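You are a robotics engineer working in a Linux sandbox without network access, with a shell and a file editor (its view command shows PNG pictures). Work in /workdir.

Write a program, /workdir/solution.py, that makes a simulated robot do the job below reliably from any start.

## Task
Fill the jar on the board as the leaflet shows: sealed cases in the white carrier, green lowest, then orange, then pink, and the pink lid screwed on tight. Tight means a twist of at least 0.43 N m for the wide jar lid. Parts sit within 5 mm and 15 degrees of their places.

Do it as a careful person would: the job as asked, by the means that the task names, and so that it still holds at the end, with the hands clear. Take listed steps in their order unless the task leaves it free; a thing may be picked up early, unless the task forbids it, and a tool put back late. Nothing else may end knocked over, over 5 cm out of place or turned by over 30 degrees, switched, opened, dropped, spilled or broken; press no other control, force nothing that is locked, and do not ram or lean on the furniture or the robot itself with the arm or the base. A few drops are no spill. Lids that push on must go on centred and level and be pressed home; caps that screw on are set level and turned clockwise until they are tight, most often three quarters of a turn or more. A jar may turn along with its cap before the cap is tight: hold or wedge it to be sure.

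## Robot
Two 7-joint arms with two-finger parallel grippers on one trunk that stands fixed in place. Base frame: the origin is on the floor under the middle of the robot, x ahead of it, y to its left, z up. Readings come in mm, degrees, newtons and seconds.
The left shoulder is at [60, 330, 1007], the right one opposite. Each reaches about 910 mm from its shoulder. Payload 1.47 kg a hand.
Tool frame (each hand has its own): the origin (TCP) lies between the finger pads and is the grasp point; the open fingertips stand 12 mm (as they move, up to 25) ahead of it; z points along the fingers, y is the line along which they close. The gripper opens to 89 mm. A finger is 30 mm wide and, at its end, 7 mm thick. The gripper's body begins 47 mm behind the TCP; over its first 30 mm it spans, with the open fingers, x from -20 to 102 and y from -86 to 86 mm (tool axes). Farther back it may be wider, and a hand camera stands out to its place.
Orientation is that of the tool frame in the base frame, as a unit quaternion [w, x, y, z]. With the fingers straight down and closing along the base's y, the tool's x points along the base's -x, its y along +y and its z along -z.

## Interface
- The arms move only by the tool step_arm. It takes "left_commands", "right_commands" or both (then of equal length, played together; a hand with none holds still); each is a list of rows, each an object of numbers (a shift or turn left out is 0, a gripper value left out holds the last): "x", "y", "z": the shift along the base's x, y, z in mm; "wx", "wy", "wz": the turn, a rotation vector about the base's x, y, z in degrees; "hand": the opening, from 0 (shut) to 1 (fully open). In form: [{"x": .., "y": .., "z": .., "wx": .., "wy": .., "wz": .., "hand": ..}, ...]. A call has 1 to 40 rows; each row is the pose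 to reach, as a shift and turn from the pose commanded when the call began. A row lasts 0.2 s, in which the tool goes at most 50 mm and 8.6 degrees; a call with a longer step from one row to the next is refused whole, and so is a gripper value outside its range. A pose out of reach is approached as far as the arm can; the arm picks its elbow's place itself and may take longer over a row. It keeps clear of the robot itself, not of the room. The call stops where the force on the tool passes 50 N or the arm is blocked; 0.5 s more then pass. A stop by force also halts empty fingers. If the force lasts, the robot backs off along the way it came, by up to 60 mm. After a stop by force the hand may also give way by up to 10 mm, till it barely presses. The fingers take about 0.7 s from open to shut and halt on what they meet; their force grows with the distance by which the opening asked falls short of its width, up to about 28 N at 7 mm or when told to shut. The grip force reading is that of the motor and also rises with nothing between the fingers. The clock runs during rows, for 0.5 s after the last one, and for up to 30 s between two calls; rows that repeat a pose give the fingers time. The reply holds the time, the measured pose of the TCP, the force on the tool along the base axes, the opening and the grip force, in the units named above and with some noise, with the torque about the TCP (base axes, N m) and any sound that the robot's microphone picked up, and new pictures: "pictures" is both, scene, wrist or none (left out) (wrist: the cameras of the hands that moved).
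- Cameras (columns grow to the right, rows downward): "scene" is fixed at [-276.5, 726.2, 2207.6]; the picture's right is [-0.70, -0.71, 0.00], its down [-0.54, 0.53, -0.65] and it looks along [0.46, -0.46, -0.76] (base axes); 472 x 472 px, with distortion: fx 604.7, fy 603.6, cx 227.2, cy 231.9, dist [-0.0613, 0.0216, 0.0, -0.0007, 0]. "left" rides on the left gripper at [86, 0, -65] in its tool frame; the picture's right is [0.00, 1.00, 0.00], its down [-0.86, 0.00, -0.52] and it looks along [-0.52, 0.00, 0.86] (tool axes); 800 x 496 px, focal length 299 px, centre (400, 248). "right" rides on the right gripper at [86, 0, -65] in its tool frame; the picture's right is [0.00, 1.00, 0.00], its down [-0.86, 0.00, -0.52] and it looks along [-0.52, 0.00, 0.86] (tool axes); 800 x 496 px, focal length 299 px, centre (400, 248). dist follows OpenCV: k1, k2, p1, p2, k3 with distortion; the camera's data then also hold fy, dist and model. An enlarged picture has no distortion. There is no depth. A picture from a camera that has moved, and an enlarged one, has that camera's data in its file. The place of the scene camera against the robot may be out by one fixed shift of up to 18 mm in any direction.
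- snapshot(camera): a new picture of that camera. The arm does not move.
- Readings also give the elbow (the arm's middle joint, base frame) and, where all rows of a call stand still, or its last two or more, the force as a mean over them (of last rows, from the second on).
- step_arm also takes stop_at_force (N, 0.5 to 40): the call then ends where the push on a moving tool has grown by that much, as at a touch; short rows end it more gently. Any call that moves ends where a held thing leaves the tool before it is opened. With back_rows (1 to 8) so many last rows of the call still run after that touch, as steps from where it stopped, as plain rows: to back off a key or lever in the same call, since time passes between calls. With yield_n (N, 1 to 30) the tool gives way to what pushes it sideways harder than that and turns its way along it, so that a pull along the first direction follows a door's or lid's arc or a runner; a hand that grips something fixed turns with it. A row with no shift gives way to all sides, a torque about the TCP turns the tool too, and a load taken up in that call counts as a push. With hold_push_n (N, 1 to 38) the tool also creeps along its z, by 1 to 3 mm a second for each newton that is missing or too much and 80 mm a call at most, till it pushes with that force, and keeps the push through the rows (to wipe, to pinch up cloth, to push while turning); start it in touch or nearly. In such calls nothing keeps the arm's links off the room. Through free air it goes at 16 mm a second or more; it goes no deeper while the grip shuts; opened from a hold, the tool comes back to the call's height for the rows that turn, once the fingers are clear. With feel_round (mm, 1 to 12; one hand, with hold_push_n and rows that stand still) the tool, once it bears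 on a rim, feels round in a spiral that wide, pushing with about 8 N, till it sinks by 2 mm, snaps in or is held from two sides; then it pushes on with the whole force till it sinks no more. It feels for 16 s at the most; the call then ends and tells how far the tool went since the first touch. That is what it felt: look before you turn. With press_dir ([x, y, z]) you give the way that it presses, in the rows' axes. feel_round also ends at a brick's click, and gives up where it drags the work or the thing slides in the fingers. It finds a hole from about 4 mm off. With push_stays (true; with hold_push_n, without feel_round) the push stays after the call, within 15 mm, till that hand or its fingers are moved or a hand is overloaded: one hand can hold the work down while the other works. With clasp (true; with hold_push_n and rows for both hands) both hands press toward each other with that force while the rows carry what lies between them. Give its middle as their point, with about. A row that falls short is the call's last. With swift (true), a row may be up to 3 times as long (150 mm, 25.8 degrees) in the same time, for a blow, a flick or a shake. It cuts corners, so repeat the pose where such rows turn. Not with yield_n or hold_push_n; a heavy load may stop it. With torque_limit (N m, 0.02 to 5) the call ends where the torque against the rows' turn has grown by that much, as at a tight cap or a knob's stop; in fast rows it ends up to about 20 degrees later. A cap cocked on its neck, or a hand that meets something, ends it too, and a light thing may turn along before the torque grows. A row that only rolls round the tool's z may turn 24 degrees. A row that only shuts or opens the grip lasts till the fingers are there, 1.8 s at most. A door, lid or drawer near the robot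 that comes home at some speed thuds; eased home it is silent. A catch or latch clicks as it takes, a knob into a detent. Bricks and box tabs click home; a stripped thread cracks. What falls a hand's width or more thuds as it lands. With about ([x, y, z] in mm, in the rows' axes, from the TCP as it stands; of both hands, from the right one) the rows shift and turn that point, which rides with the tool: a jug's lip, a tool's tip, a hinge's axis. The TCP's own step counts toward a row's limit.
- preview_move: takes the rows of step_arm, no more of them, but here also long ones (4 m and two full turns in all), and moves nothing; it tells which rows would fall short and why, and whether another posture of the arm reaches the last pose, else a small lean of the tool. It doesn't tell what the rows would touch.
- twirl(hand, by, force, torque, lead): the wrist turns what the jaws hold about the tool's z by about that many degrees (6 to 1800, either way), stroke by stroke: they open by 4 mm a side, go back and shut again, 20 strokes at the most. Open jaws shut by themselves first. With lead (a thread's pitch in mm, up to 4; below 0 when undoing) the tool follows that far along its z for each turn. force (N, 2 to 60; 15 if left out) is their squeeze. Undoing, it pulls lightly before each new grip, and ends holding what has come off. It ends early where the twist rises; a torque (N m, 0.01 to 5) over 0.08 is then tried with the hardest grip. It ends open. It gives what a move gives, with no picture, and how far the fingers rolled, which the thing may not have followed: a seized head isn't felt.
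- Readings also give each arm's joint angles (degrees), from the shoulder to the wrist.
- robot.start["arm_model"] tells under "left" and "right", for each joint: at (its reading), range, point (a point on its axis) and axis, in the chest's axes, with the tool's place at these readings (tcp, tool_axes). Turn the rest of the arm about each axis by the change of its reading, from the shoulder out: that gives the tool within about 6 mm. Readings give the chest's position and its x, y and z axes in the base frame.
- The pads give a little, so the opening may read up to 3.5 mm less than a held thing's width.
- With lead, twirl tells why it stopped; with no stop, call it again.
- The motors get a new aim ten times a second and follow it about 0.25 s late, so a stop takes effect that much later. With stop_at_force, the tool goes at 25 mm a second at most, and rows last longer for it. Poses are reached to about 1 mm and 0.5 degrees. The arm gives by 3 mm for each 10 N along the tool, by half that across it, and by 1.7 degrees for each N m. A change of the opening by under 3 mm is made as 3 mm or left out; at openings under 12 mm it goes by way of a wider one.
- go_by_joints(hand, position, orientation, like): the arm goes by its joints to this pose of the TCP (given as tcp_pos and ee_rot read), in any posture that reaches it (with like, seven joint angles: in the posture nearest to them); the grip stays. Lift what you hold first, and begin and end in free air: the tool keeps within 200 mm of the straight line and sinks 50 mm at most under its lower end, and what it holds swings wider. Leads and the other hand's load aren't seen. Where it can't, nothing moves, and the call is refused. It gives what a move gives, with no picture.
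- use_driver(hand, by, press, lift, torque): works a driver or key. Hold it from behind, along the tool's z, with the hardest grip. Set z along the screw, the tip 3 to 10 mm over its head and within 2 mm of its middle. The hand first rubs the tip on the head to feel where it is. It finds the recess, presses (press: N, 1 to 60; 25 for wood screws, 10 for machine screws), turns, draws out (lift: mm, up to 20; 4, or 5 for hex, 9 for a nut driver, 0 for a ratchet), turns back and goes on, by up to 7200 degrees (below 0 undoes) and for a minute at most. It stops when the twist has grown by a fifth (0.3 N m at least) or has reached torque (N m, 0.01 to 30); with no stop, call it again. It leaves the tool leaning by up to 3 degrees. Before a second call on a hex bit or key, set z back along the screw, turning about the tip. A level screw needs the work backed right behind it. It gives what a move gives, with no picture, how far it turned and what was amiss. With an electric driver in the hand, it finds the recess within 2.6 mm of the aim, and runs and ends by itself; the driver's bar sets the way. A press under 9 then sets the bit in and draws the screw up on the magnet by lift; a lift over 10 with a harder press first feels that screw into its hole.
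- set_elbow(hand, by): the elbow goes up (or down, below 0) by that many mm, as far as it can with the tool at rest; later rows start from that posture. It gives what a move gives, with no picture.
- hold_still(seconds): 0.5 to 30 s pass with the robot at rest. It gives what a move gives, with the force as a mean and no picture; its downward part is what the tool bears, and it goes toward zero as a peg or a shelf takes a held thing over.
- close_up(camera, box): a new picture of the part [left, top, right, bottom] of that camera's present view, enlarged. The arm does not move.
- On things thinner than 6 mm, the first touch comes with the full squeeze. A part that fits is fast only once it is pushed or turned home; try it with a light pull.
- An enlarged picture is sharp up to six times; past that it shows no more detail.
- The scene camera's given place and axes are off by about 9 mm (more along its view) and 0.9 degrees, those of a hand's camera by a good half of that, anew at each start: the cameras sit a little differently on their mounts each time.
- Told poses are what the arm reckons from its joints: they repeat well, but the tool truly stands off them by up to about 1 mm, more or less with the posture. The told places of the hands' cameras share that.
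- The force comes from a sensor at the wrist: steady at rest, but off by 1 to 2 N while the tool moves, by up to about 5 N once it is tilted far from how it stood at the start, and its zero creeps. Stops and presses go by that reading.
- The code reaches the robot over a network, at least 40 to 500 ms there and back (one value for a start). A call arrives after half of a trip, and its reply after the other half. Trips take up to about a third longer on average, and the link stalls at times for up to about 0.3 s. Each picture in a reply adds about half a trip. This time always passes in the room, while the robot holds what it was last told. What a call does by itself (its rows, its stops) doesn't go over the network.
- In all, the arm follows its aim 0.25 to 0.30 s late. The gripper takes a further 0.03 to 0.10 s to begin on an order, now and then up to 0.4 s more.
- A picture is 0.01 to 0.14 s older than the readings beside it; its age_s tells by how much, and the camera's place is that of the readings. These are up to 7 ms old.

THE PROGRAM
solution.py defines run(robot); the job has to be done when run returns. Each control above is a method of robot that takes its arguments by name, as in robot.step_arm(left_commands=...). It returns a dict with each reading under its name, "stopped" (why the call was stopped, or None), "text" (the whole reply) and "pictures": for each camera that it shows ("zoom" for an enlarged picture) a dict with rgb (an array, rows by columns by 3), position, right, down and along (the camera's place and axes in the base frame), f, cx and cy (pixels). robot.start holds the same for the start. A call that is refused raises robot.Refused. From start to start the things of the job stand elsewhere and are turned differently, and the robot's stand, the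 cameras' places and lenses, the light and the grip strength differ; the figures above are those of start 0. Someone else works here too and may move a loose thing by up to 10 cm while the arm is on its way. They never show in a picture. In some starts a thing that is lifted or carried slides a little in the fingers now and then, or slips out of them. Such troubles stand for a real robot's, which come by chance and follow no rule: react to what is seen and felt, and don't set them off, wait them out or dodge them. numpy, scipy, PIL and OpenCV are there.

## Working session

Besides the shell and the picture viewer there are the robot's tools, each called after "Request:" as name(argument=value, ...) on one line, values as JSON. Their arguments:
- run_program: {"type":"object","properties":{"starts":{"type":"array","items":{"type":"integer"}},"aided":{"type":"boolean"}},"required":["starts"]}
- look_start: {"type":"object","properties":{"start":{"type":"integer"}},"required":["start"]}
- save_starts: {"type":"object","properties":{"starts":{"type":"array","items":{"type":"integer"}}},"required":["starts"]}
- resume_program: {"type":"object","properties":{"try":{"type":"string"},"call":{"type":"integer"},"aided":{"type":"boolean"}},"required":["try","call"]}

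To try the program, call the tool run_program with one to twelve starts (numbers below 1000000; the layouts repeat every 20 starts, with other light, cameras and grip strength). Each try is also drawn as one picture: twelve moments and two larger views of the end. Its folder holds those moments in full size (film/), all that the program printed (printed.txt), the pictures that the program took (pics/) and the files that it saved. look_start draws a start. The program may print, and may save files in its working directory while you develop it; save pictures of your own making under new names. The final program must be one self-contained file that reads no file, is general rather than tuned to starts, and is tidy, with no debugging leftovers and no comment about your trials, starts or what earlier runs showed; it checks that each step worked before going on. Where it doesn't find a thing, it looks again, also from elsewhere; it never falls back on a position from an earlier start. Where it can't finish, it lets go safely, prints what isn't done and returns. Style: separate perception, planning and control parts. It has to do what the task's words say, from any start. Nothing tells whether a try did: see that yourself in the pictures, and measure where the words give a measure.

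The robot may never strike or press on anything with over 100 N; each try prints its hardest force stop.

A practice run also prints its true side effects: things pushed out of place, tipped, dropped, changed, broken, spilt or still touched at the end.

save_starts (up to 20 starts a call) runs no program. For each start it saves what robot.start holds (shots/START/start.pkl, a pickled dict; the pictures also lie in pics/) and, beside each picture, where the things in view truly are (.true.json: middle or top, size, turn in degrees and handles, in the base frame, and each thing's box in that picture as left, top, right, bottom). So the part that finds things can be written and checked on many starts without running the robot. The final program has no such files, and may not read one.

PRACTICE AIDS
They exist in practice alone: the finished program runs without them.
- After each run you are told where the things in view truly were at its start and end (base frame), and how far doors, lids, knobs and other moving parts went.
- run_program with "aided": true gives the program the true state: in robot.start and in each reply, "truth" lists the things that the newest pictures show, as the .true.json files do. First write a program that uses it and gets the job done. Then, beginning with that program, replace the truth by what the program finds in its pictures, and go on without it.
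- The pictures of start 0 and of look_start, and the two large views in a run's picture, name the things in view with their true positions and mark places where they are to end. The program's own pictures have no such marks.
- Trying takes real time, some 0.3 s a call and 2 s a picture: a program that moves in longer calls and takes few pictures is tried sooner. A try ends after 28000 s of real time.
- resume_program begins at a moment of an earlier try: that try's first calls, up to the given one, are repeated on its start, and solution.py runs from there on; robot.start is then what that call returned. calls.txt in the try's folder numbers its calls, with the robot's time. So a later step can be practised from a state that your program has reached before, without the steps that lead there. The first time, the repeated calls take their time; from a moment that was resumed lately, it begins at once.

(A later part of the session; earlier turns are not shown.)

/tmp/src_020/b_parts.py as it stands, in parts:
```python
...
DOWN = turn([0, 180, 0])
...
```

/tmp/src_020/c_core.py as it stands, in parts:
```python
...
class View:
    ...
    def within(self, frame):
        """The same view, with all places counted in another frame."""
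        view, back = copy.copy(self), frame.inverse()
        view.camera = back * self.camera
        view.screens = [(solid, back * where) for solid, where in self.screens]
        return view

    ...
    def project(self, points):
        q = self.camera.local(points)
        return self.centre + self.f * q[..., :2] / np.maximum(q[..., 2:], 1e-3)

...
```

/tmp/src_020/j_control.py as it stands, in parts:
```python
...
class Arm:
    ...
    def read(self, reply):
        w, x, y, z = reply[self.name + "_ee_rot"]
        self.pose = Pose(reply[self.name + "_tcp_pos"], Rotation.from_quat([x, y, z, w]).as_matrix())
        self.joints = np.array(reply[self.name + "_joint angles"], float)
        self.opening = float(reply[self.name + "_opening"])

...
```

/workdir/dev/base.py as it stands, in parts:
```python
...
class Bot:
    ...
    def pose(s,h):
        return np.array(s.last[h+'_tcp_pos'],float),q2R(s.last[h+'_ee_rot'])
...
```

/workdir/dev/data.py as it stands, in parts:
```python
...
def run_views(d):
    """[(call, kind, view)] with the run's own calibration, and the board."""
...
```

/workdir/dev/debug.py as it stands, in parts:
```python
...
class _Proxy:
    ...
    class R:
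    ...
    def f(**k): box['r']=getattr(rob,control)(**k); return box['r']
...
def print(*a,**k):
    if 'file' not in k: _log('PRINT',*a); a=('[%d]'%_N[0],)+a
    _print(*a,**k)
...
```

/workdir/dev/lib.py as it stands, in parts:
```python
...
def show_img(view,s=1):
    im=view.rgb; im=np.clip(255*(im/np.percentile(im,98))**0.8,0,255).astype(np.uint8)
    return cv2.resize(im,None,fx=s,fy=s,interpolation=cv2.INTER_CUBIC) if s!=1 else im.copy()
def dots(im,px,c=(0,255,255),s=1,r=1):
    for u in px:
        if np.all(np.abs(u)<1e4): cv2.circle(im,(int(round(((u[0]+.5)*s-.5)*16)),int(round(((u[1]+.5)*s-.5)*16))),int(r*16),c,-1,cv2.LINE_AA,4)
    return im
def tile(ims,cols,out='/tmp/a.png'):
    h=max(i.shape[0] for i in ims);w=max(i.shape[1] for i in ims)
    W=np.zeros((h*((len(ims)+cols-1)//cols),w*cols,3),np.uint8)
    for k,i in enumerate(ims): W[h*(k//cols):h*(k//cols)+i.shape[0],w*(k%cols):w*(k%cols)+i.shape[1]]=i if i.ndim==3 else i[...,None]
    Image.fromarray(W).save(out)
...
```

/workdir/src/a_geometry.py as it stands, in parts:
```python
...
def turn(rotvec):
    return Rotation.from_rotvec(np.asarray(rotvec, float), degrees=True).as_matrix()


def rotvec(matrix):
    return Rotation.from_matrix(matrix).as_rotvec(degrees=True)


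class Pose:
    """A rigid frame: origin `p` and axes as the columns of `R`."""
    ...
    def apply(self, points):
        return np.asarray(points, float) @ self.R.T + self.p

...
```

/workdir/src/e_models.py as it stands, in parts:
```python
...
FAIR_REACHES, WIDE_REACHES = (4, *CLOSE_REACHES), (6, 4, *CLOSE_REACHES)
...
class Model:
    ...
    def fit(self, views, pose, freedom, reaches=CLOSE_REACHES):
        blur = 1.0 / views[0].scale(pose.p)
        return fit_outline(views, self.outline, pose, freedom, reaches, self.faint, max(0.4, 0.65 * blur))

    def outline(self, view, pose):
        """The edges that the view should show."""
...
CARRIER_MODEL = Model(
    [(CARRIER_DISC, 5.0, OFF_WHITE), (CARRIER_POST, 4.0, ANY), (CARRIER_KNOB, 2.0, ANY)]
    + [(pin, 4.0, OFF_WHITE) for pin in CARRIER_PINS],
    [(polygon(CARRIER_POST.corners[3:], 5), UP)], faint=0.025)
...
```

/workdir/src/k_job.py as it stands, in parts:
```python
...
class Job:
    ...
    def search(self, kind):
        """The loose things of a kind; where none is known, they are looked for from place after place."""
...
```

```bash
cd /workdir; grep -v drift runs/024_start518/log.txt | cut -c1-210 | sed -n '/^\[ 7[0-9]/,/^\[13[0-9]/p' | head -120; cat dev/see.py; cat dev/data.py
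```

```text
[ 70 144.6]    fit ['green'] sup 0.80 [282.1 -72.7 765.9] yaw -66.8 tilt 24.9 moved [ 0.3  0.2  0.8  0.2 -0.2  0.3]
[ 71 146.3] l step  [261.5 -69.6 805.7] err [-0.4 -0.3  0.1  0.1 -0.1  0.1] open 45.2 F [0.0, 0.5, 0.2] T [-0.08, 0.0, -0.03] j7 45  
[ 72 148.0] l step touch [269.6 -69.4 789.1] err [ 0.1 -0.2 -0.2  0.1 -0.1  0.1] open 45.2 F [-0.2, 0.4, 0.1] T [-0.04, -0.01, -0.02] j7 48  
[ 73 149.6] l step  [269.4 -69.2 789.1] err [-0.1 -0.  -0.2  0.2 -0.1 -0. ] open 35.3 F [-0.1, 0.5, 0.5] T [-0.06, 0.01, -0.03] j7 48  
[ 74 151.9] l step  [278.9 -69.4 924.9] err [-0.6 -0.2 -0.4 -0.   0.2 -0.1] open 35.3 F [-0.3, -0.2, 0.6] T [0.03, -0.04, 0.0] j7 -6  
[ 75 153.9] l go_b  [364.9 -34.3 927.4] err [-134.2 -111.3    2.1   -0.2    0.2  -81.8] open 23.9 F [3.5, 3.6, 0.5] T [-0.49, 0.39, -0.04] j7 28 stopped (left hand): the held thing left the tool; the commanded 
[ 75 153.9] PRINT Trouble: the green case slipped out of the fingers.
[ 75 153.9] ===== recover
[ 76 158.8] l go_b  [486.2  58.1 972.8] err [-0.1 -0.2 -0.5 -0.1  0.  -0.1] open 23.9 F [-0.4, -0.2, -0.1] T [0.03, -0.06, 0.0] j7 -162  
[ 77 160.1] l step  [486.2  58.1 972.8] err [-0.1 -0.2 -0.5 -0.1  0.   0. ] open 34.0 F [-0.2, 0.0, 0.0] T [0.0, -0.03, 0.0] j7 -162  
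[ 78 160.1]    find_carrier_in_jar sup 0.53 [ 1.9 -2.2  4.2] yaw -179.8 tilt 0.0
[ 78 160.1]    BAYS 0 cover 0.91 0.83 0.00 | 0: -6.7° 2.0 -0.9 z-0.1 t1.1 s0.63 | 1: 0.1° -0.3 0.4 z0.1 t0.2 s0.65
[ 78 160.1]    fit_jar sup 0.46 [487.8  58.  760.3] yaw 0.2 tilt 0.0
[ 78 160.1]    CARRIER [-0.4  1.9  0.2] yaw -0.1 tilt 0.0 
[ 78 160.1] ===== pack_case
[ 79 163.9] l go_b  [ 437.4  187.5 1009.7] err [ 0.1 -0.3 -0.6 -0.1 -0.4  0. ] open 34.0 F [-0.4, -0.3, 0.1] T [0.07, -0.06, -0.01] j7 -158  
[ 80 165.3] l step  [ 437.8  187.4 1009.8] err [ 0.5 -0.4 -0.5 -0.   0.2 -0.2] open 88.7 F [-0.2, -0.4, 0.0] T [0.06, -0.03, -0.01] j7 -159  
[ 81 165.3]    measure_mount sup 0.93 [ 1.1 -3.4  4.2] yaw 0.3 tilt 0.4
[ 81 165.3]    spot lid sup 0.69 [ 455.3 -162.8  761.9] yaw -0.0 tilt 0.6 rested [ 455.7 -164.5  760.3] 
[ 81 165.3]    spot orange sup 0.74 [456.9 184.1 764.1] yaw 36.9 tilt 3.6 rested [455.4 184.1 769.4] seal 0.20
[ 81 165.3]    spot orange sup 0.78 [294.8 275.4 765.8] yaw -75.1 tilt 2.0 rested [295.6 274.4 769.4] seal 0.56
[ 81 165.3]    spot pink sup 0.72 [422.5 341.2 757.2] yaw 68.8 tilt 5.1 rested [420.4 335.3 769.4] seal 0.40
[ 81 165.3]    spot pink sup 0.63 [392.6 242.  755.7] yaw -31.6 tilt 1.8 rested [391.5 239.6 769.4] seal 0.42
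[ 81 165.3]    spot pink sup 0.80 [330.2 353.4 758.7] yaw -54.4 tilt 22.7 rested [330.9 350.2 764.9] seal 0.72
[ 82 169.7] l go_b  [ 280.   390.3 1280.1] err [ 0.   0.3  0.1 -0.3 -0.   0. ] open 88.7 F [-0.1, -0.2, 0.1] T [0.03, 0.0, -0.01] j7 -119  
[ 83 171.6] r go_b  [ 438.1  -71.  1008.8] err [-0.1  1.2 -1.5 -0.2  0.4  0.1] open 34.0 F [0.1, -0.2, -0.8] T [0.02, 0.03, 0.0] j7 -158  
[ 84 173.1] r step  [ 438.9  -72.  1010.4] err [ 0.7  0.2  0.1 -0.1  0.1  0.1] open 88.7 F [0.0, -0.5, -0.2] T [0.07, 0.0, -0.01] j7 -158  
[ 85 173.1]    measure_mount sup 0.91 [-1.8  4.2 15.8] yaw -0.1 tilt 0.6
[ 85 173.1]    spot lid sup 0.58 [ 454.  -164.1  761.4] yaw -0.0 tilt 1.4 rested [ 454.3 -164.4  760.3] 
[ 85 173.1]    spot green sup 0.45 [528.1 -49.5 751.7] yaw 27.2 tilt 1.4 rested [520.  -51.3 769.4] seal -0.14
[ 85 173.1]    spot orange sup 0.77 [455.7 187.3 763.5] yaw 34.5 tilt 1.3 rested [454.2 182.2 769.4] seal 0.26
[ 85 173.1]    spot pink sup 0.15 [ 613.7 -126.   822.8] yaw 161.7 tilt 0.4 rested [ 673.2 -136.6  758.4] seal 0.22
[ 85 173.1]    spot pink sup 0.32 [425.8 382.6 729.4] yaw 71.2 tilt 1.1 rested [420.3 329.1 769.4] seal 0.15
[ 85 173.1]    spot pink sup 0.42 [390.2 260.2 745.6] yaw -23.2 tilt 1.6 rested [389.3 235.6 769.4] seal 0.27
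[ 85 173.1]    plan case_move 0.3s ('right', 'green', '[520.  -51.3 769.4] yaw 27.2 tilt 0.0', 'grip', 'slant 0', 'bay', None, 'goal', '[346.2  57.5 769.4] yaw 0.0 tilt 0.0')
[ 86 181.7] r go_b  [520.5 -51.6 925.7] err [ 0.5 -0.3  0.4 -0.1  0.2  0.1] open 88.7 F [0.2, -0.4, -0.1] T [0.05, 0.04, -0.01] j7 93  
[ 87 183.2] r step  [520.3 -51.5 925.8] err [ 0.3 -0.2  0.5 -0.   0.2  0.1] open 45.2 F [0.3, -0.5, -0.2] T [0.07, 0.04, 0.0] j7 93  
[ 88 183.2]    spot lid sup 0.70 [ 456.6 -163.5  760.3] yaw 0.0 tilt 1.1 rested [ 456.6 -163.5  760.3] 
[ 88 183.2]    spot green sup 0.75 [518.8 -46.1 759.1] yaw 75.3 tilt 152.1 rested [521.8 -51.9 777. ] seal 0.00
[ 88 183.2]    fit ['green'] sup 0.58 [521.  -50.3 767.5] yaw 24.5 tilt 1.3 moved [ 1.   1.  -1.9 -1.2  0.6 -2.7]
[ 89 183.2]    spot green sup 0.51 [521.1 -50.7 768.4] yaw 114.2 tilt 0.4 rested [521.3 -51.  769.4] seal -0.23
[ 89 183.2]    fit ['green'] sup 0.38 [523.3 -52.6 776. ] yaw 94.1 tilt 151.2 moved [ 1.5 -0.7 -0.9  3.8  3.4 -1.2]
[ 89 183.2]    plan case_move 0.1s ('right', 'green', '[521.3 -51.  769.4] yaw 114.2 tilt 0.0', 'grip', 2, 'bay', 2, 'goal', '[501.9  79.9 776.6] yaw 60.1 tilt 0.0')
[ 90 187.0] r step  [522.9 -55.  823.5] err [-0.  -0.4  0.6 -0.   0.2  0.1] open 45.2 F [-0.1, -0.3, 0.3] T [0.04, -0.02, 0.0] j7 96  
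[ 91 187.0]    fit ['green'] sup 0.56 [520.7 -50.2 769.4] yaw 114.4 tilt 1.7 moved [-0.6  0.8  0.  -1.5 -0.8  0.1]
[ 91 187.0] PRINT Trouble: the green case lies otherwise than it seemed.
[ 91 187.0] ===== recover
[ 92 189.5] r step  [522.6 -54.7 925.6] err [-0.3 -0.1  0.3 -0.   0.2  0.1] open 45.2 F [0.1, -0.4, -0.5] T [0.06, 0.01, 0.0] j7 96  
[ 93 191.9] r go_b  [488.4  57.7 973.1] err [ 0.6 -0.3 -0.1 -0.1 -0.1  0.1] open 45.2 F [-0.2, -0.3, -0.3] T [0.03, -0.02, 0.0] j7 161  
[ 94 193.2] r step  [487.3  57.5 972.9] err [-0.5 -0.5 -0.3 -0.1 -0.1  0.1] open 34.0 F [0.4, -0.3, -0.2] T [0.04, 0.07, 0.01] j7 161  
[ 95 193.2]    find_carrier_in_jar sup 0.59 [-0.7 -2.1  3.8] yaw 179.3 tilt 0.0
[ 95 193.2]    BAYS 0 cover 0.90 0.86 0.00 | 0: -6.6° 1.5 -0.4 z-0.2 t1.1 s0.67 | 1: 0.9° 0.1 0.7 z0.3 t0.3 s0.68
[ 95 193.2]    fit_jar sup 0.53 [486.7  57.7 759.7] yaw -0.1 tilt 0.0
[ 95 193.2]    CARRIER [-0.3  1.8  0.4] yaw -0.4 tilt 0.0 
[ 95 193.2] ===== pack_case
[ 96 202.0] r go_b  [ 280.1 -390.  1279.9] err [ 0.1  0.  -0.1  0.1 -0.1  0. ] open 34.0 F [0.6, -0.6, -0.3] T [0.07, 0.08, 0.0] j7 -118  
[ 97 203.9] l go_b  [ 437.1  187.7 1008.8] err [ 0.1 -0.1 -0.9  0.2  0.4  0.1] open 88.7 F [-0.8, -0.2, 0.6] T [0.01, -0.15, -0.01] j7 -159  
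[ 98 203.9]    spot lid sup 0.68 [ 455.3 -162.7  762. ] yaw -0.0 tilt 0.7 rested [ 455.9 -165.1  759.7] 
[ 98 203.9]    spot orange sup 0.72 [457.3 184.1 762.5] yaw 36.8 tilt 1.1 rested [455.5 184.1 768.8] seal 0.19
[ 98 203.9]    spot orange sup 0.76 [295.  275.1 767.2] yaw -75.0 tilt 1.5 rested [295.3 274.6 768.8] seal 0.57
[ 98 203.9]    spot pink sup 0.19 [ 634.8 -155.1  800.1] yaw 128.5 tilt 0.4 rested [ 674.7 -205.   757.8] seal -0.09
[ 98 203.9]    spot pink sup 0.73 [422.  340.4 759. ] yaw 69.3 tilt 4.3 rested [420.3 335.7 768.8] seal 0.42
[ 98 203.9]    spot pink sup 0.66 [392.2 241.6 758.3] yaw -31.6 tilt 1.8 rested [391.3 239.7 768.8] seal 0.44
[ 98 203.9]    spot pink sup 0.80 [330.2 353.  759.9] yaw -54.4 tilt 22.8 rested [330.7 350.6 764.5] seal 0.75
[ 99 207.4] l go_b  [ 279.2  390.  1280.2] err [-0.8  0.   0.2 -0.2 -0.5 -0.2] open 88.7 F [-0.5, 0.2, 0.4] T [-0.02, -0.05, 0.0] j7 -119  
[100 210.1] r go_b  [ 437.3  -72.7 1010.5] err [ 0.9 -0.5  0.8  0.1 -0.2 -0. ] open 34.0 F [0.2, -0.1, -0.5] T [0.01, 0.04, -0.01] j7 -158  
[101 212.4] r step  [ 436.1  -72.5 1009.2] err [-0.3 -0.3 -0.5 -0.  -0.1  0.1] open 88.7 F [-0.2, -0.5, -0.4] T [0.07, -0.02, 0.0] j7 -158  
[102 212.4]    spot lid sup 0.57 [ 454.  -163.9  761.3] yaw -0.0 tilt 1.4 rested [ 454.4 -164.3  759.7] 
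[102 212.4]    spot green sup 0.59 [525.4 -50.3 757.5] yaw 24.1 tilt 9.7 rested [520.1 -51.5 768.8] seal -0.13
[102 212.4]    spot orange sup 0.79 [454.9 185.1 766.3] yaw 36.1 tilt 1.5 rested [454.3 182.9 768.8] seal 0.27
[102 212.4]    spot pink sup 0.17 [ 606.1 -124.9  829.2] yaw -79.7 tilt 0.5 rested [ 672.7 -136.6  757.8] seal -0.01
[102 212.4]    spot pink sup 0.38 [423.8 377.3 734. ] yaw 61.2 tilt 7.9 rested [418.9 330.5 768.8] seal 0.12
[102 212.4]    spot pink sup 0.37 [391.  259.8 747.2] yaw -24.2 tilt 1.2 rested [389.9 237.2 768.8] seal 0.32
[102 212.4]    plan case_move 0.4s ('right', 'green', '[520.1 -51.5 768.8] yaw 24.1 tilt 0.0', 'grip', 'slant 0', 'bay', None, 'goal', '[345.2  58.  768.8] yaw 0.0 tilt 0.0')
[103 220.8] r go_b  [520.4 -50.8 925.2] err [0.3 0.7 0.5 0.  0.3 0. ] open 88.7 F [0.5, -0.3, -0.3] T [0.04, 0.07, 0.0] j7 97  
[104 222.2] r step  [520.4 -50.9 925.3] err [0.3 0.6 0.6 0.  0.3 0. ] open 44.8 F [0.4, -0.3, -0.3] T [0.04, 0.06, 0.0] j7 97  
[105 222.2]    spot lid sup 0.70 [ 456.2 -163.7  760.1] yaw -0.0 tilt 1.3 rested [ 456.  -163.8  759.7] 
[105 222.2]    spot green sup 0.59 [520.6 -49.9 765.9] yaw 114.4 tilt 0.6 rested [521.1 -50.9 768.8] seal -0.23
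[105 222.2]    fit ['green'] sup 0.59 [520.8 -50.6 767.6] yaw 24.4 tilt 1.2 moved [ 0.8  0.9 -1.2 -0.9  0.8  0.4]
[106 222.2]    spot green sup 0.60 [520.7 -49.8 768.8] yaw 15.5 tilt 154.6 rested [521.6 -51.7 774.7] seal 0.00
[106 222.2]    fit ['green'] sup 0.51 [521.2 -51.2 769.5] yaw 114.3 tilt 1.7 moved [ 0.2 -0.4  0.7 -1.6 -0.6 -0.1]
[106 222.2]    plan case_move 1.7s None
[106 222.2] PRINT Trouble: no way was found to take the green case.
[106 222.2] ===== recover
[107 228.8] r go_b  [486.9  57.6 973.1] err [ 0.2 -0.1  0.4 -0.1 -0.2  0.2] open 44.8 F [0.1, -0.2, -0.3] T [0.03, 0.01, -0.01] j7 162  
[108 230.1] r step  [486.9  57.2 972.6] err [ 0.2 -0.5 -0.1 -0.2 -0.1  0. ] open 33.7 F [0.1, -0.2, -0.4] T [0.02, 0.02, 0.0] j7 162  
[109 230.1]    find_carrier_in_jar sup 0.59 [ 0.3 -2.2  3.8] yaw 179.7 tilt 0.0
[109 230.1]    BAYS 0 cover 0.91 0.86 0.00 | 0: -6.9° 1.5 -0.7 z-0.1 t1.2 s0.67 | 1: 0.7° -0.1 0.9 z0.3 t0.6 s0.68
[109 230.1]    fit_jar sup 0.52 [486.7  57.4 759.7] yaw -0.1 tilt 0.0
[109 230.1]    CARRIER [-0.3  1.9 -0.2] yaw -0.3 tilt 0.0 
[109 230.1] ===== pack_case
[110 240.1] r go_b  [ 280.1 -389.7 1280. ] err [0.1 0.3 0.  0.1 0.1 0. ] open 33.7 F [0.5, 0.0, -0.3] T [0.01, 0.06, 0.0] j7 -119  
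[111 242.0] l go_b  [ 437.1  186.7 1008.7] err [ 0.2 -0.8 -1.   0.3  0.1  0. ] open 88.7 F [-0.6, -0.5, 0.0] T [0.05, -0.05, -0.03] j7 -159  
[112 242.0]    spot lid sup 0.68 [ 455.3 -162.4  762.3] yaw 0.0 tilt 0.7 rested [ 456.  -165.2  759.7] 
[112 242.0]    spot orange sup 0.74 [457.9 184.1 760.8] yaw 36.9 tilt 1.2 rested [455.6 184.  768.8] seal 0.19
[112 242.0]    spot orange sup 0.77 [295.  275.2 767. ] yaw -75.0 tilt 1.7 rested [295.4 274.7 768.8] seal 0.56
[112 242.0]    spot pink sup 0.19 [ 634.9 -154.2  800.2] yaw 131.0 tilt 0.5 rested [ 674.9 -204.2  757.8] seal -0.10
[112 242.0]    spot pink sup 0.68 [422.6 341.3 757.4] yaw 68.9 tilt 5.7 rested [420.6 335.8 768.8] seal 0.40
[112 242.0]    spot pink sup 0.66 [392.5 241.6 757.6] yaw -31.3 tilt 1.6 rested [391.5 239.6 768.8] seal 0.43
[112 242.0]    spot pink sup 0.79 [330.2 353.5 758.8] yaw -54.7 tilt 22.6 rested [330.8 350.7 764.3] seal 0.74
[113 245.9] l go_b  [ 280.3  389.7 1279.5] err [ 0.3 -0.3 -0.5  0.1 -0.2  0.1] open 88.7 F [0.0, -0.5, 0.1] T [0.07, 0.01, 0.0] j7 -119  
[114 248.7] r go_b  [ 436.3  -73.4 1010.5] err [-0.1 -0.9  0.8 -0.1 -0.  -0.1] open 33.7 F [0.2, -0.3, -0.6] T [0.04, 0.05, -0.01] j7 -158  
[115 251.0] r step  [ 436.3  -72.3 1009.1] err [-0.1  0.2 -0.6 -0.1 -0.  -0. ] open 88.4 F [0.2, -0.4, -0.4] T [0.05, 0.04, -0.01] j7 -158  
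[116 251.0]    spot lid sup 0.58 [ 454.1 -164.1  761.1] yaw -0.0 tilt 1.8 rested [ 454.5 -164.5  759.7] 
[116 251.0]    spot green sup 0.45 [528.  -49.2 751.6] yaw 27.4 tilt 1.4 rested [520.  -51.1 768.8] seal -0.13
[116 251.0]    spot orange sup 0.78 [454.5 184.8 766.3] yaw 36.2 tilt 1.5 rested [453.8 182.6 768.8] seal 0.28
[116 251.0]    spot pink sup 0.18 [ 611.2 -126.   821.9] yaw -76.9 tilt 0.8 rested [ 670.6 -136.6  757.8] seal 0.00
[116 251.0]    spot pink sup 0.36 [425.  377.6 733.9] yaw 70.5 tilt 5.9 rested [419.9 330.7 768.8] seal 0.20
[116 251.0]    spot pink sup 0.38 [390.4 261.6 743.8] yaw -26.4 tilt 0.7 rested [389.2 235.8 768.8] seal 0.25
[116 251.0]    plan case_move 0.7s ('right', 'green', '[520.  -51.1 768.8] yaw 27.4 tilt 0.0', 'grip', 'slant 0', 'bay', None, 'goal', '[345.1  57.7 768.8] yaw 0.0 tilt 0.0')
[117 259.5] r go_b  [519.6 -50.8 924.6] err [-0.4  0.3 -0.1 -0.1  0.2  0.1] open 88.4 F [0.1, -0.1, -0.4] T [0.01, 0.02, 0.0] j7 93  
[118 261.1] r step  [519.6 -50.9 924.6] err [-0.4  0.2 -0.1 -0.1  0.2  0.1] open 45.2 F [0.2, -0.2, -0.5] T [0.02, 0.03, -0.01] j7 93  
[119 261.1]    spot lid sup 0.70 [ 456.4 -163.7  760.2] yaw 0.0 tilt 1.2 rested [ 456.2 -163.8  759.7] 
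[119 261.1]    spot green sup 0.74 [518.6 -46.2 759.1] yaw 71.3 tilt 149.5 rested [521.6 -51.9 776.9] seal 0.00
[119 261.1]    fit ['green'] sup 0.58 [520.9 -50.5 767.7] yaw 24.8 tilt 1.2 moved [ 0.9  0.6 -1.  -0.8  0.9 -2.6]
[120 261.1]    spot green sup 0.50 [521.  -50.8 768.4] yaw 114.2 tilt 0.4 rested [521.1 -50.9 768.8] seal -0.24
[120 261.1]    fit ['green'] sup 0.38 [522.9 -52.5 775.5] yaw 87.2 tilt 148.4 moved [ 1.3 -0.6 -1.3  3.9  2.8 -1.2]
[120 261.1]    plan case_move 0.1s ('left', 'green', '[521.1 -50.9 768.8] yaw 114.2 tilt 0.0', 'grip', 2, 'bay', 2, 'goal', '[500.9  79.2 775.6] yaw 59.6 tilt 0.0')
[121 268.6] r go_b  [ 279.5 -390.2 1280.1] err [-0.5 -0.2  0.1 -0.1  0.1 -0.1] open 45.2 F [0.6, -0.3, -0.3] T [0.04, 0.08, 0.0] j7 -119  
[122 272.3] l go_b  [522.5 -54.5 924.8] err [-0.2  0.   0.1 -0.1 -0.1 -0.2] open 88.7 F [-0.1, 0.4, 0.6] T [-0.06, -0.01, -0.01] j7 -26  
exec(open('/workdir/dev/lib.py').read())
def replies(d):
    out=[]
    with open(d+'/replies.pkl','rb') as f:
        while True:
            try: out.append(pickle.load(f))
            except EOFError: return out
def picture(R,n):
    p=dict(list(R[n][2]['pictures'].values())[0]); p['rgb']=cv2.imdecode(p['rgb'],-1); return p
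def rundir(a): return a if '/' in a else sorted(glob.glob('/workdir/runs/*_start'+a))[-1]
if __name__=='__main__':
    ims=[]; cols=3; sc=0.66
    for a in sys.argv[1:]:
        if a[0]=='c': cols=int(a[1:]); continue
        if a[0]=='s': sc=float(a[1:]); continue
        d,ns=a.split(':'); R=replies(rundir(d))
        for n in ns.split(','):
            im=show_img(View(picture(R,int(n)),Pose())); ims.append(text(cv2.resize(im,None,fx=sc,fy=sc,interpolation=cv2.INTER_AREA),f'{d}:{n}'))
    tile(ims,cols)
exec(open('/workdir/dev/see.py').read().split("if __name__")[0])
def run_views(d):
    """[(call, kind, view)] with the run's own calibration, and the board."""
    R=replies(d); cks=sorted(glob.glob(d+'/ck/*.pkl'),key=lambda f:int(os.path.basename(f)[:-4]))
    if R[0][2].get('time_s',0)>0 or len(cks)<2: return [],None
    st=load(cks[1]); f=d+'/mounts.pkl'
    if not os.path.exists(f):
        M={}
        for h in SIDES:
            ps=[picture(R,n) for n,(c,kw,r) in enumerate(R[:13]) if c=='snapshot' and kw['camera']==h]
            m=measure_mount(ps).pose; M[h]=(m.p,m.R)
        pickle.dump(M,open(f,'wb'))
    M=load(f); out=[]; op={}
    for n,(c,kw,r) in enumerate(R):
        if not isinstance(r,dict): continue
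        for h in SIDES:
            if h+'_opening' in r: op[h]=r[h+'_opening']
        if c in('snapshot','close_up'):
            h=kw['camera']; p=picture(R,n); T=told(p)*NOMINAL_MOUNT.inverse()
            v=View(p,T*Pose(*M[h]),[(s,T) for s in finger_solids(op[h])],st['arms'][h]['board_chroma']); v.tool=T; v.opening=op[h]; v.arm=h
            out.append((n,c,v))
    return out,Pose(*st['scene']['board'][1:])
```

```bash
cd /workdir; python3 dev/see.py 518:88,518:89,518:91,518:125 c2 s0.8
```

```text
Traceback (most recent call last):
  File "/workdir/dev/see.py", line 16, in <module>
    d,ns=a.split(':'); R=replies(rundir(d))
    ^^^^
ValueError: too many values to unpack (expected 2)
```

```bash
cd /workdir; python3 dev/see.py 518:88,89,91,125 c2 s0.9
```

```text
(no output)
```

View /tmp/a.png

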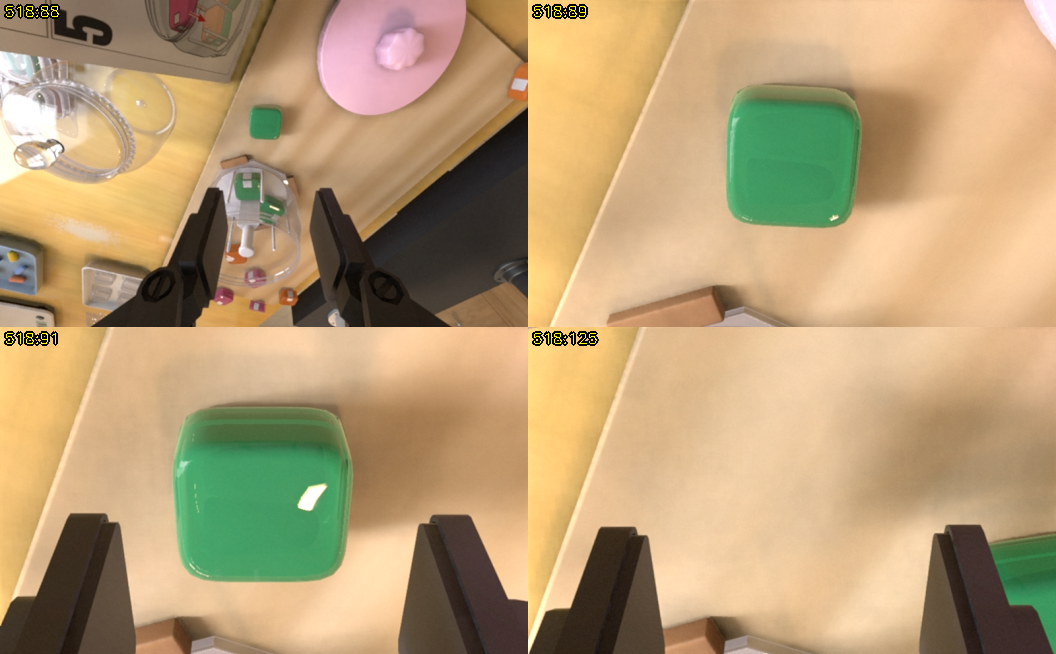

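```bash
cd /workdir; grep -v drift runs/024_start509/log.txt | cut -c1-230 | grep -v "spot" | sed -n '/^\[20[0-9]/,/^\[222/p' | head -48; grep -v drift runs/024_start510/log.txt | cut -c1-230 | sed -n '/^\[ 3[0-4]/p'; grep -h find_held runs/024*/log.txt | awk '{print $(NF-9), $0}' | grep -o "sup 0.[0-9]" | sort | uniq -c
```

```text
[200 338.9]    fit ['pink'] sup 0.83 [ 324.2 -310.6  770. ] yaw -73.4 tilt 0.5 moved [ 0.1 -0.2  0.2  0.5  0.1 -0. ]
[201 339.9] l step  [ 323.3 -306.9  812.1] err [ 0.3 -0.1  0.6  0.1  0.1 -0.1] open 45.2 F [0.0, -0.3, 0.3] T [0.04, 0.01, 0.0] j7 -6  
[202 341.4] l step touch [ 323.2 -307.1  793.5] err [ 0.2 -0.3  0.   0.1  0.2 -0.1] open 45.2 F [-0.3, -0.3, 0.4] T [0.04, -0.04, -0.01] j7 -6  
[203 342.4] l step  [ 323.2 -307.1  793.6] err [ 0.2 -0.3  0.1  0.1  0.2 -0.1] open 34.8 F [-0.3, -0.2, 0.8] T [0.04, -0.04, -0.01] j7 -6  
[204 344.4] l step  [ 323.2 -306.3  925. ] err [ 0.3  0.3 -0.7  0.1  0.2 -0.1] open 34.8 F [-0.2, 0.1, 0.1] T [-0.01, -0.02, 0.0] j7 -6  
[205 346.3] l go_b  [452.2 -59.5 926.6] err [ 0.3  0.4  0.9 -0.2 -0.  -0.1] open 34.8 F [0.2, -0.3, 0.0] T [0.05, 0.03, -0.01] j7 -16  
[206 346.3]    find_held sup 0.76 [ 3.6 -0.1 24.3] yaw -86.0 tilt 179.4
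[206 346.3]    fit ['carrier'] sup 0.58 [439.2 -38.9 765.3] yaw 179.3 tilt 0.0 moved [-1.2  0.6  0.1  0.  -0.  -0. ]
[207 347.8] l step  [450.7 -59.9 897.5] err [-0.2 -0.4  0.4  0.  -0.3 -0.2] open 34.8 F [-0.1, -0.2, 0.2] T [0.03, -0.01, 0.0] j7 -16  
[208 350.9] l step touch [450.5 -59.  838.5] err [-0.4  0.5 -0.3  0.  -0.3 -0.2] open 34.8 F [-0.2, 0.0, -0.1] T [0.0, -0.02, 0.0] j7 -16  
[209 351.9] l step  [450.4 -58.9 838.7] err [-0.5  0.6 -0.1  0.  -0.3 -0.2] open 38.8 F [-0.1, 0.0, 0.1] T [0.01, -0.01, 0.0] j7 -16  
[210 353.5] l step  [451.8 -60.  926.2] err [-0.1 -0.1  0.5 -0.1 -0.1 -0.1] open 38.8 F [-0.1, -0.2, 0.3] T [0.04, 0.0, 0.0] j7 -16  
[211 353.5]    fit ['carrier'] sup 0.61 [439.3 -39.1 765.6] yaw 179.4 tilt 0.0 moved [ 0.2 -0.2  0.2  0.  -0.   0.1]
[211 353.5]    BAYS 2 cover 0.80 0.83 0.00 | 0: 0.2° -0.2 -0.9 z-0.3 t0.6 s0.86 | 1: 0.1° 0.7 0.6 z-0.2 t0.3 s0.70
[211 353.5] ===== pack_case
[211 353.5]    plan case_move 0.2s ('right', 'pink', '[228.4 211.  764.5] yaw -46.2 tilt 19.1', 'grip', 1, 'bay', 2, 'goal', '[453.3 -15.4 814.1] yaw 59.4 tilt 0.0')
[212 358.0] l go_b  [ 279.5  390.1 1280.1] err [-0.5  0.1  0.1 -0.1 -0.2  0.2] open 38.8 F [-0.4, -0.4, 0.1] T [0.05, -0.04, 0.01] j7 -118  
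[213 363.5] r go_b  [224.7 213.9 925.2] err [-0.4  0.  -0.5 -0.2 -0.1  0.1] open 34.0 F [0.2, -0.2, -0.7] T [0.05, 0.04, 0.01] j7 120  
[214 364.6] r step  [224.9 213.8 926. ] err [-0.2 -0.1  0.3 -0.1  0.   0.1] open 44.8 F [0.2, 0.0, -0.5] T [0.02, 0.04, 0.01] j7 120  
[215 364.6]    fit ['pink'] sup 0.76 [228.7 210.3 764.9] yaw -46.2 tilt 20.9 moved [ 0.3 -0.7  0.4 -0.2 -1.8 -0.1]
[216 364.6]    fit ['pink'] sup 0.80 [229.  210.2 765.9] yaw -46.5 tilt 21.2 moved [ 0.3 -0.2  0.9 -0.1 -0.3 -0.1]
[216 364.6]    plan case_move 0.3s ('right', 'pink', '[228.8 210.3 765.1] yaw -46.5 tilt 21.2', 'grip', 0, 'bay', 2, 'goal', '[453.3 -15.4 814.1] yaw 59.4 tilt 0.0')
[217 368.1] r step  [211.8 212.7 840.2] err [ 4.9  0.1 26.2 -0.1  5.1 -0.1] open 44.8 F [-0.3, 0.1, -0.2] T [0.0, -0.02, 0.0] j7 140  
[217 368.1] PRINT Trouble: the right arm was stopped short of its goal.
[217 368.1] ===== recover
[218 369.0] r step  [209.  212.7 848.4] err [  5.5   0.3 -77.3   0.1  -0.1   0. ] open 44.8 F [-0.3, -0.3, -0.8] T [0.06, -0.08, 0.01] j7 140  
[218 369.0] PRINT Trouble: the right arm was stopped short of its goal.
[218 369.0] ===== recover
[219 369.9] r step  [209.2 212.7 848.5] err [  8.6   0.3 -77.2   0.    0.    0. ] open 44.8 F [-0.2, -0.3, -0.9] T [0.07, -0.07, 0.01] j7 140  
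[219 369.9] PRINT Trouble: the right arm was stopped short of its goal.
[219 369.9] ===== recover
[220 370.9] r step  [209.2 212.7 848.5] err [  8.4   0.3 -77.2   0.    0.    0. ] open 44.8 F [-0.3, -0.2, -0.8] T [0.06, -0.08, 0.01] j7 140  
[220 370.9] PRINT Trouble: the right arm was stopped short of its goal.
[220 370.9] ===== recover
[221 371.8] r step  [209.2 212.7 848.5] err [  8.4   0.3 -77.2   0.    0.    0. ] open 44.8 F [-0.4, -0.3, -0.9] T [0.06, -0.09, 0.0] j7 140  
[221 371.8] PRINT Trouble: the right arm was stopped short of its goal.
[221 371.8] ===== recover
[222 372.7] r step  [209.2 212.7 848.5] err [  8.4   0.3 -77.2   0.    0.    0. ] open 44.8 F [-0.3, -0.3, -0.9] T [0.06, -0.08, 0.01] j7 140  
[ 30  71.6] l step touch [365.1  11.1 856.7] err [ 0.1 -0.  -0.5 -0.2  0.1  0.1] open 33.5 F [0.1, 0.3, 0.0] T [-0.05, 0.01, 0.01] j7 160  
[ 31  72.9] l step  [365.   11.2 856.8] err [-0.   0.1 -0.4 -0.2  0.3  0.1] open 15.5 F [0.2, 0.4, 0.0] T [-0.06, 0.04, 0.01] j7 160  
[ 32  74.7] l step  [364.8  11.2 972.4] err [-0.8  0.1 -0.1  0.3 -0.  -0. ] open 15.5 F [-0.1, 0.3, -0.7] T [-0.04, -0.02, 0.0] j7 161  
[ 33  76.7] l go_b  [486.1   9.2 972.4] err [ 0.2  0.1 -0.1  0.2 -0.   0.1] open 15.2 F [0.2, 0.3, -0.6] T [-0.04, 0.01, 0.0] j7 112  
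[ 34  76.7]    find_held sup 0.29 [ 0.   0.4 96.6] yaw 124.9 tilt 178.5
[ 34  76.7] PRINT Trouble: the carrier has shifted in the fingers.
[ 34  76.7] ===== recover
      1 sup 0.2
      3 sup 0.3
      3 sup 0.4
      9 sup 0.5
      8 sup 0.6
     39 sup 0.7
     44 sup 0.8
     10 sup 0.9
```

```bash
cd /workdir; python3 dev/see.py 509:34 510:34 c2 s1
```

```text
(no output)
```

View /tmp/a.png

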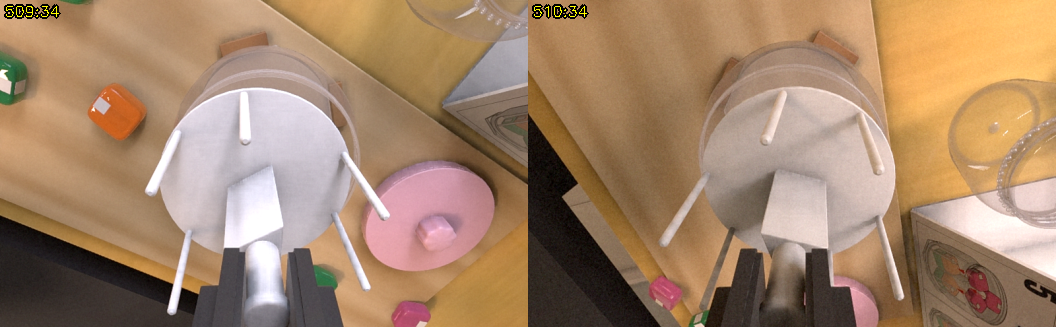

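```bash
cd /workdir; cat dev/lib.py; cat > /tmp/t1.py <<'E'
exec(open('/workdir/dev/data.py').read())
ims=[]
for d in sorted(glob.glob('runs/024_*')):
    V,board=run_views(d)
    log=open(d+'/log.txt').read()
    m=re.search(r'\[ *(\d+) +[\d.]+\] +find_held sup ([\d.]+) \[([^\]]*)\] yaw ([-\d.]+) tilt ([\d.]+)',log)
    n=int(m[1]); v=[v for k,c,v in V if k==n][0]
    p=np.array(m[3].split(),float)
    vt=v.within(v.tool)
    best=max((CARRIER_MODEL.fit([vt],Pose(p,turn([0,0,y])@DOWN),(3,0.7,3,2,6,2),FAIR_REACHES) for y in range(0,120,5)),key=lambda f:f.support)
    free=CARRIER_MODEL.fit([vt],best.pose,(3,3,3,6,6,6),FAIR_REACHES)
    print(d,n,m[2],p,'| %.2f'%best.support,best.pose.p,rotvec(best.pose.R@DOWN.T),'| free %.2f'%free.support,free.pose.p,rotvec(free.pose.R@DOWN.T))
    if d[-3:] in('509','510'):
        im=show_img(vt); dots(im,vt.project(best.pose.apply(CARRIER_MODEL.outline(vt,best.pose).points))); ims.append(im[:,150:650])
tile(ims,2)
E
python3 /tmp/t1.py
```

```text
import sys,glob,pickle,os,time,json
for _f in sorted(glob.glob('/workdir/src/*.py')):
    exec(compile(open(_f).read(),_f,'exec'),globals())
from PIL import Image
np.set_printoptions(suppress=True,precision=2,linewidth=170)
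def load(f): return pickle.load(open(f,'rb'))
def told(p): return Pose(p['position'],Rotation.from_matrix(np.c_[p['right'],p['down'],p['along']]).as_matrix())
def show_img(view,s=1):
    im=view.rgb; im=np.clip(255*(im/np.percentile(im,98))**0.8,0,255).astype(np.uint8)
    return cv2.resize(im,None,fx=s,fy=s,interpolation=cv2.INTER_CUBIC) if s!=1 else im.copy()
def dots(im,px,c=(0,255,255),s=1,r=1):
    for u in px:
        if np.all(np.abs(u)<1e4): cv2.circle(im,(int(round(((u[0]+.5)*s-.5)*16)),int(round(((u[1]+.5)*s-.5)*16))),int(r*16),c,-1,cv2.LINE_AA,4)
    return im
def tile(ims,cols,out='/tmp/a.png'):
    h=max(i.shape[0] for i in ims);w=max(i.shape[1] for i in ims)
    W=np.zeros((h*((len(ims)+cols-1)//cols),w*cols,3),np.uint8)
    for k,i in enumerate(ims): W[h*(k//cols):h*(k//cols)+i.shape[0],w*(k%cols):w*(k%cols)+i.shape[1]]=i if i.ndim==3 else i[...,None]
    Image.fromarray(W).save(out)
def text(im,t,xy=(4,16),c=(255,255,0),s=0.5):
    cv2.putText(im,t,tuple(int(v) for v in xy),0,s,(0,0,0),3); cv2.putText(im,t,tuple(int(v) for v in xy),0,s,c,1); return im
def qpose(p,q): return Pose(p,Rotation.from_quat([*q[1:],q[0]]).as_matrix())
_mounts={}
def mount_of(d,h):
    f=f'{d}/{h}_mount.pkl'
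    if not os.path.exists(f):
        if os.path.exists(f'{d}/{h}_s0.pkl'): ps=[load(g) for g in (f'{d}/{h}_s0.pkl',f'{d}/{h}_s1.pkl') if os.path.exists(g)]
        else: ps=[load('/workdir/shots/%s/start.pkl'%d.split('start')[-1])['pictures'][h]]
        m=measure_mount(ps); pickle.dump((m.pose.p,m.pose.R),open(f,'wb'))
    return Pose(*load(f))
def dview(d,name,src='told'):
    p=load(f'{d}/{name}.pkl'); h=p['cam']
    T=told(p)*NOMINAL_MOUNT.inverse() if src=='told' else qpose(p[h+'_p'],p[h+'_q'])
    v=View(p,T*mount_of(d,h)); v.tool=T; return v
def truth(d,name): return [t for t in load(d+'/truth.pkl') if t['name']==name]
DS=['/workdir/runs/009_start%d'%n for n in(25,3,28,14)]
def rectify(v,pose,half,s=4,grid_=10,hy=None):
    hy=hy or half
    g=np.stack(np.meshgrid(np.arange(-half,half,1/s)+.5/s,-(np.arange(-hy,hy,1/s)+.5/s)),-1)
    im=sample(show_img(v),v.project(pose.apply(np.concatenate([g,g[...,:1]*0],-1)))).copy()
    if grid_:
        o=im.copy()
        for k in range(-int(half//grid_),int(half//grid_)+1):
            x=int((half+k*grid_)*s); cv2.line(o,(x,0),(x,im.shape[0]),(0,255,255),1)
            if k%2==0: cv2.putText(im,str(k*grid_),(x-8,10),0,.35,(255,0,0),1)
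        for k in range(-int(hy//grid_),int(hy//grid_)+1):
            y=int((hy-k*grid_)*s); cv2.line(o,(0,y),(im.shape[1],y),(0,255,255),1)
            if k%2==0: cv2.putText(im,str(k*grid_),(0,y+4),0,.35,(255,0,0),1)
        im=(im*.8+o*.2).astype(np.uint8)
    return im
def shot_truth(n):
    T={}
    for m in (n%20,n%20+20):
        for c in('scene','left','right'):
            t=json.load(open(f'/workdir/shots/{m}/pics/000_{c}.true.json'))
            for x in t['things']:
                k=(x['name'],)+tuple(np.round(x['centre']))
                if not any(k[0]==o[0] and np.linalg.norm(np.subtract(k[1:],o[1:]))<5 for o in T): T[k]=x
    return list(T.values())
def shot_view(n,h):
    s=load(f'/workdir/shots/{n}/start.pkl'); f=f'/workdir/shots/{n}/{h}_mount.pkl'
    if not os.path.exists(f):
        m=measure_mount([s['pictures'][h]]); pickle.dump((m.pose.p,m.pose.R),open(f,'wb'))
    T=qpose(s[h+'_tcp_pos'],s[h+'_ee_rot']); v=View(s['pictures'][h],T*Pose(*load(f))); v.tool=T; return v
def scatter(sets,xr,yr,size=700,step=0.25):
    im=np.full((size,size,3),255,np.uint8)
    f=lambda x,y:(int((x-xr[0])/(xr[1]-xr[0])*size),int(size-(y-yr[0])/(yr[1]-yr[0])*size))
    for x in np.arange(xr[0],xr[1],step): cv2.line(im,f(x,yr[0]),f(x,yr[1]),(220,220,220)); cv2.putText(im,'%.2f'%x,(f(x,0)[0],size-4),0,.35,(0,0,0))
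    for y in np.arange(yr[0],yr[1],step): cv2.line(im,f(xr[0],y),f(xr[1],y),(220,220,220)); cv2.putText(im,'%.2f'%y,(0,f(0,y)[1]),0,.35,(0,0,0))
    for c,X in sets:
        for x,y in X: cv2.circle(im,f(x,y),2,c,-1)
    return im
def descend(x,score,scales,steps=(0.6,0.3,0.3,0.15)):
    score(x,True); best=score(x)
    for st in steps:
        for k in x:
            for sg in(1,-1):
                moved=False
                while True:
                    y=dict(x); y[k]+=sg*st*scales.get(k,1); s=score(y)
                    if s<=best: break
                    best,x,moved=s,y,True
                if moved: break
        score(x,True); best=score(x)
    return x
runs/024_start503 23 0.61 [ 0.3  0.  96.9] | 0.61 [ 0.28  0.03 96.87] [0.36 0.5  0.12] | free 0.61 [ 0.28  0.03 96.87] [0.37 0.5  0.14]
runs/024_start509 34 0.30 [-0.4 -0.5 95.5] | 0.34 [-0.16 -1.08 94.24] [-0.48 -0.97 30.84] | free 0.83 [ 1.52 -4.25 94.2 ] [ 2.99 -0.37 30.7 ]
runs/024_start510 34 0.29 [ 0.   0.4 96.6] | 0.34 [-0.46  0.88 97.13] [-1.32 -0.48 71.76] | free 0.73 [ 1.02  3.93 93.54] [-1.96  2.14 74.95]
runs/024_start511 24 0.76 [ 0.8  0.  96. ] | 0.76 [ 0.84  0.03 95.89] [-0.02 -0.1  75.36] | free 0.76 [ 0.85  0.03 95.87] [-0.02 -0.11 75.36]
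runs/024_start512 23 0.78 [ 0.8  0.  95.7] | 0.76 [ 0.8   0.01 95.62] [-0.07 -0.14 90.67] | free 0.75 [ 0.8   0.01 95.62] [-0.08 -0.13 90.68]
runs/024_start513 34 0.69 [ 0.8  0.  96.9] | 0.70 [ 0.87  0.02 96.82] [  0.     0.08 104.88] | free 0.70 [ 0.86  0.02 96.82] [  0.     0.08 104.88]
runs/024_start514 24 0.80 [ 0.3  0.4 95.5] | 0.77 [ 0.29  0.39 95.47] [-0.11  0.42 90.43] | free 0.78 [ 0.29  0.4  95.47] [-0.11  0.42 90.45]
runs/024_start515 24 0.74 [ 0.8 -0.1 93.2] | 0.75 [ 0.82 -0.1  93.05] [-0.11 -0.25 75.88] | free 0.75 [ 0.82 -0.1  93.05] [-0.11 -0.25 75.88]
runs/024_start516 23 0.58 [-0.3  0.2 95.7] | 0.59 [-0.26  0.16 95.67] [ 0.02  0.02 15.51] | free 0.59 [-0.25  0.16 95.68] [ 0.02  0.02 15.53]
runs/024_start517 23 0.57 [-1.1  0.2 96. ] | 0.57 [-1.07  0.17 96.03] [ 0.04 -0.   15.16] | free 0.57 [-1.07  0.16 96.03] [ 0.04 -0.   15.16]
runs/024_start518 23 0.59 [-0.9 -0.3 96.4] | 0.59 [-0.88 -0.28 96.39] [ 0.39  0.31 14.99] | free 0.59 [-0.88 -0.28 96.39] [ 0.4   0.32 15.  ]
runs/024_start519 24 0.65 [-0.5 -0.2 96. ] | 0.64 [-0.53 -0.17 96.01] [ 0.05 -0.02 75.31] | free 0.64 [-0.53 -0.17 96.01] [ 0.04 -0.02 75.35]
```

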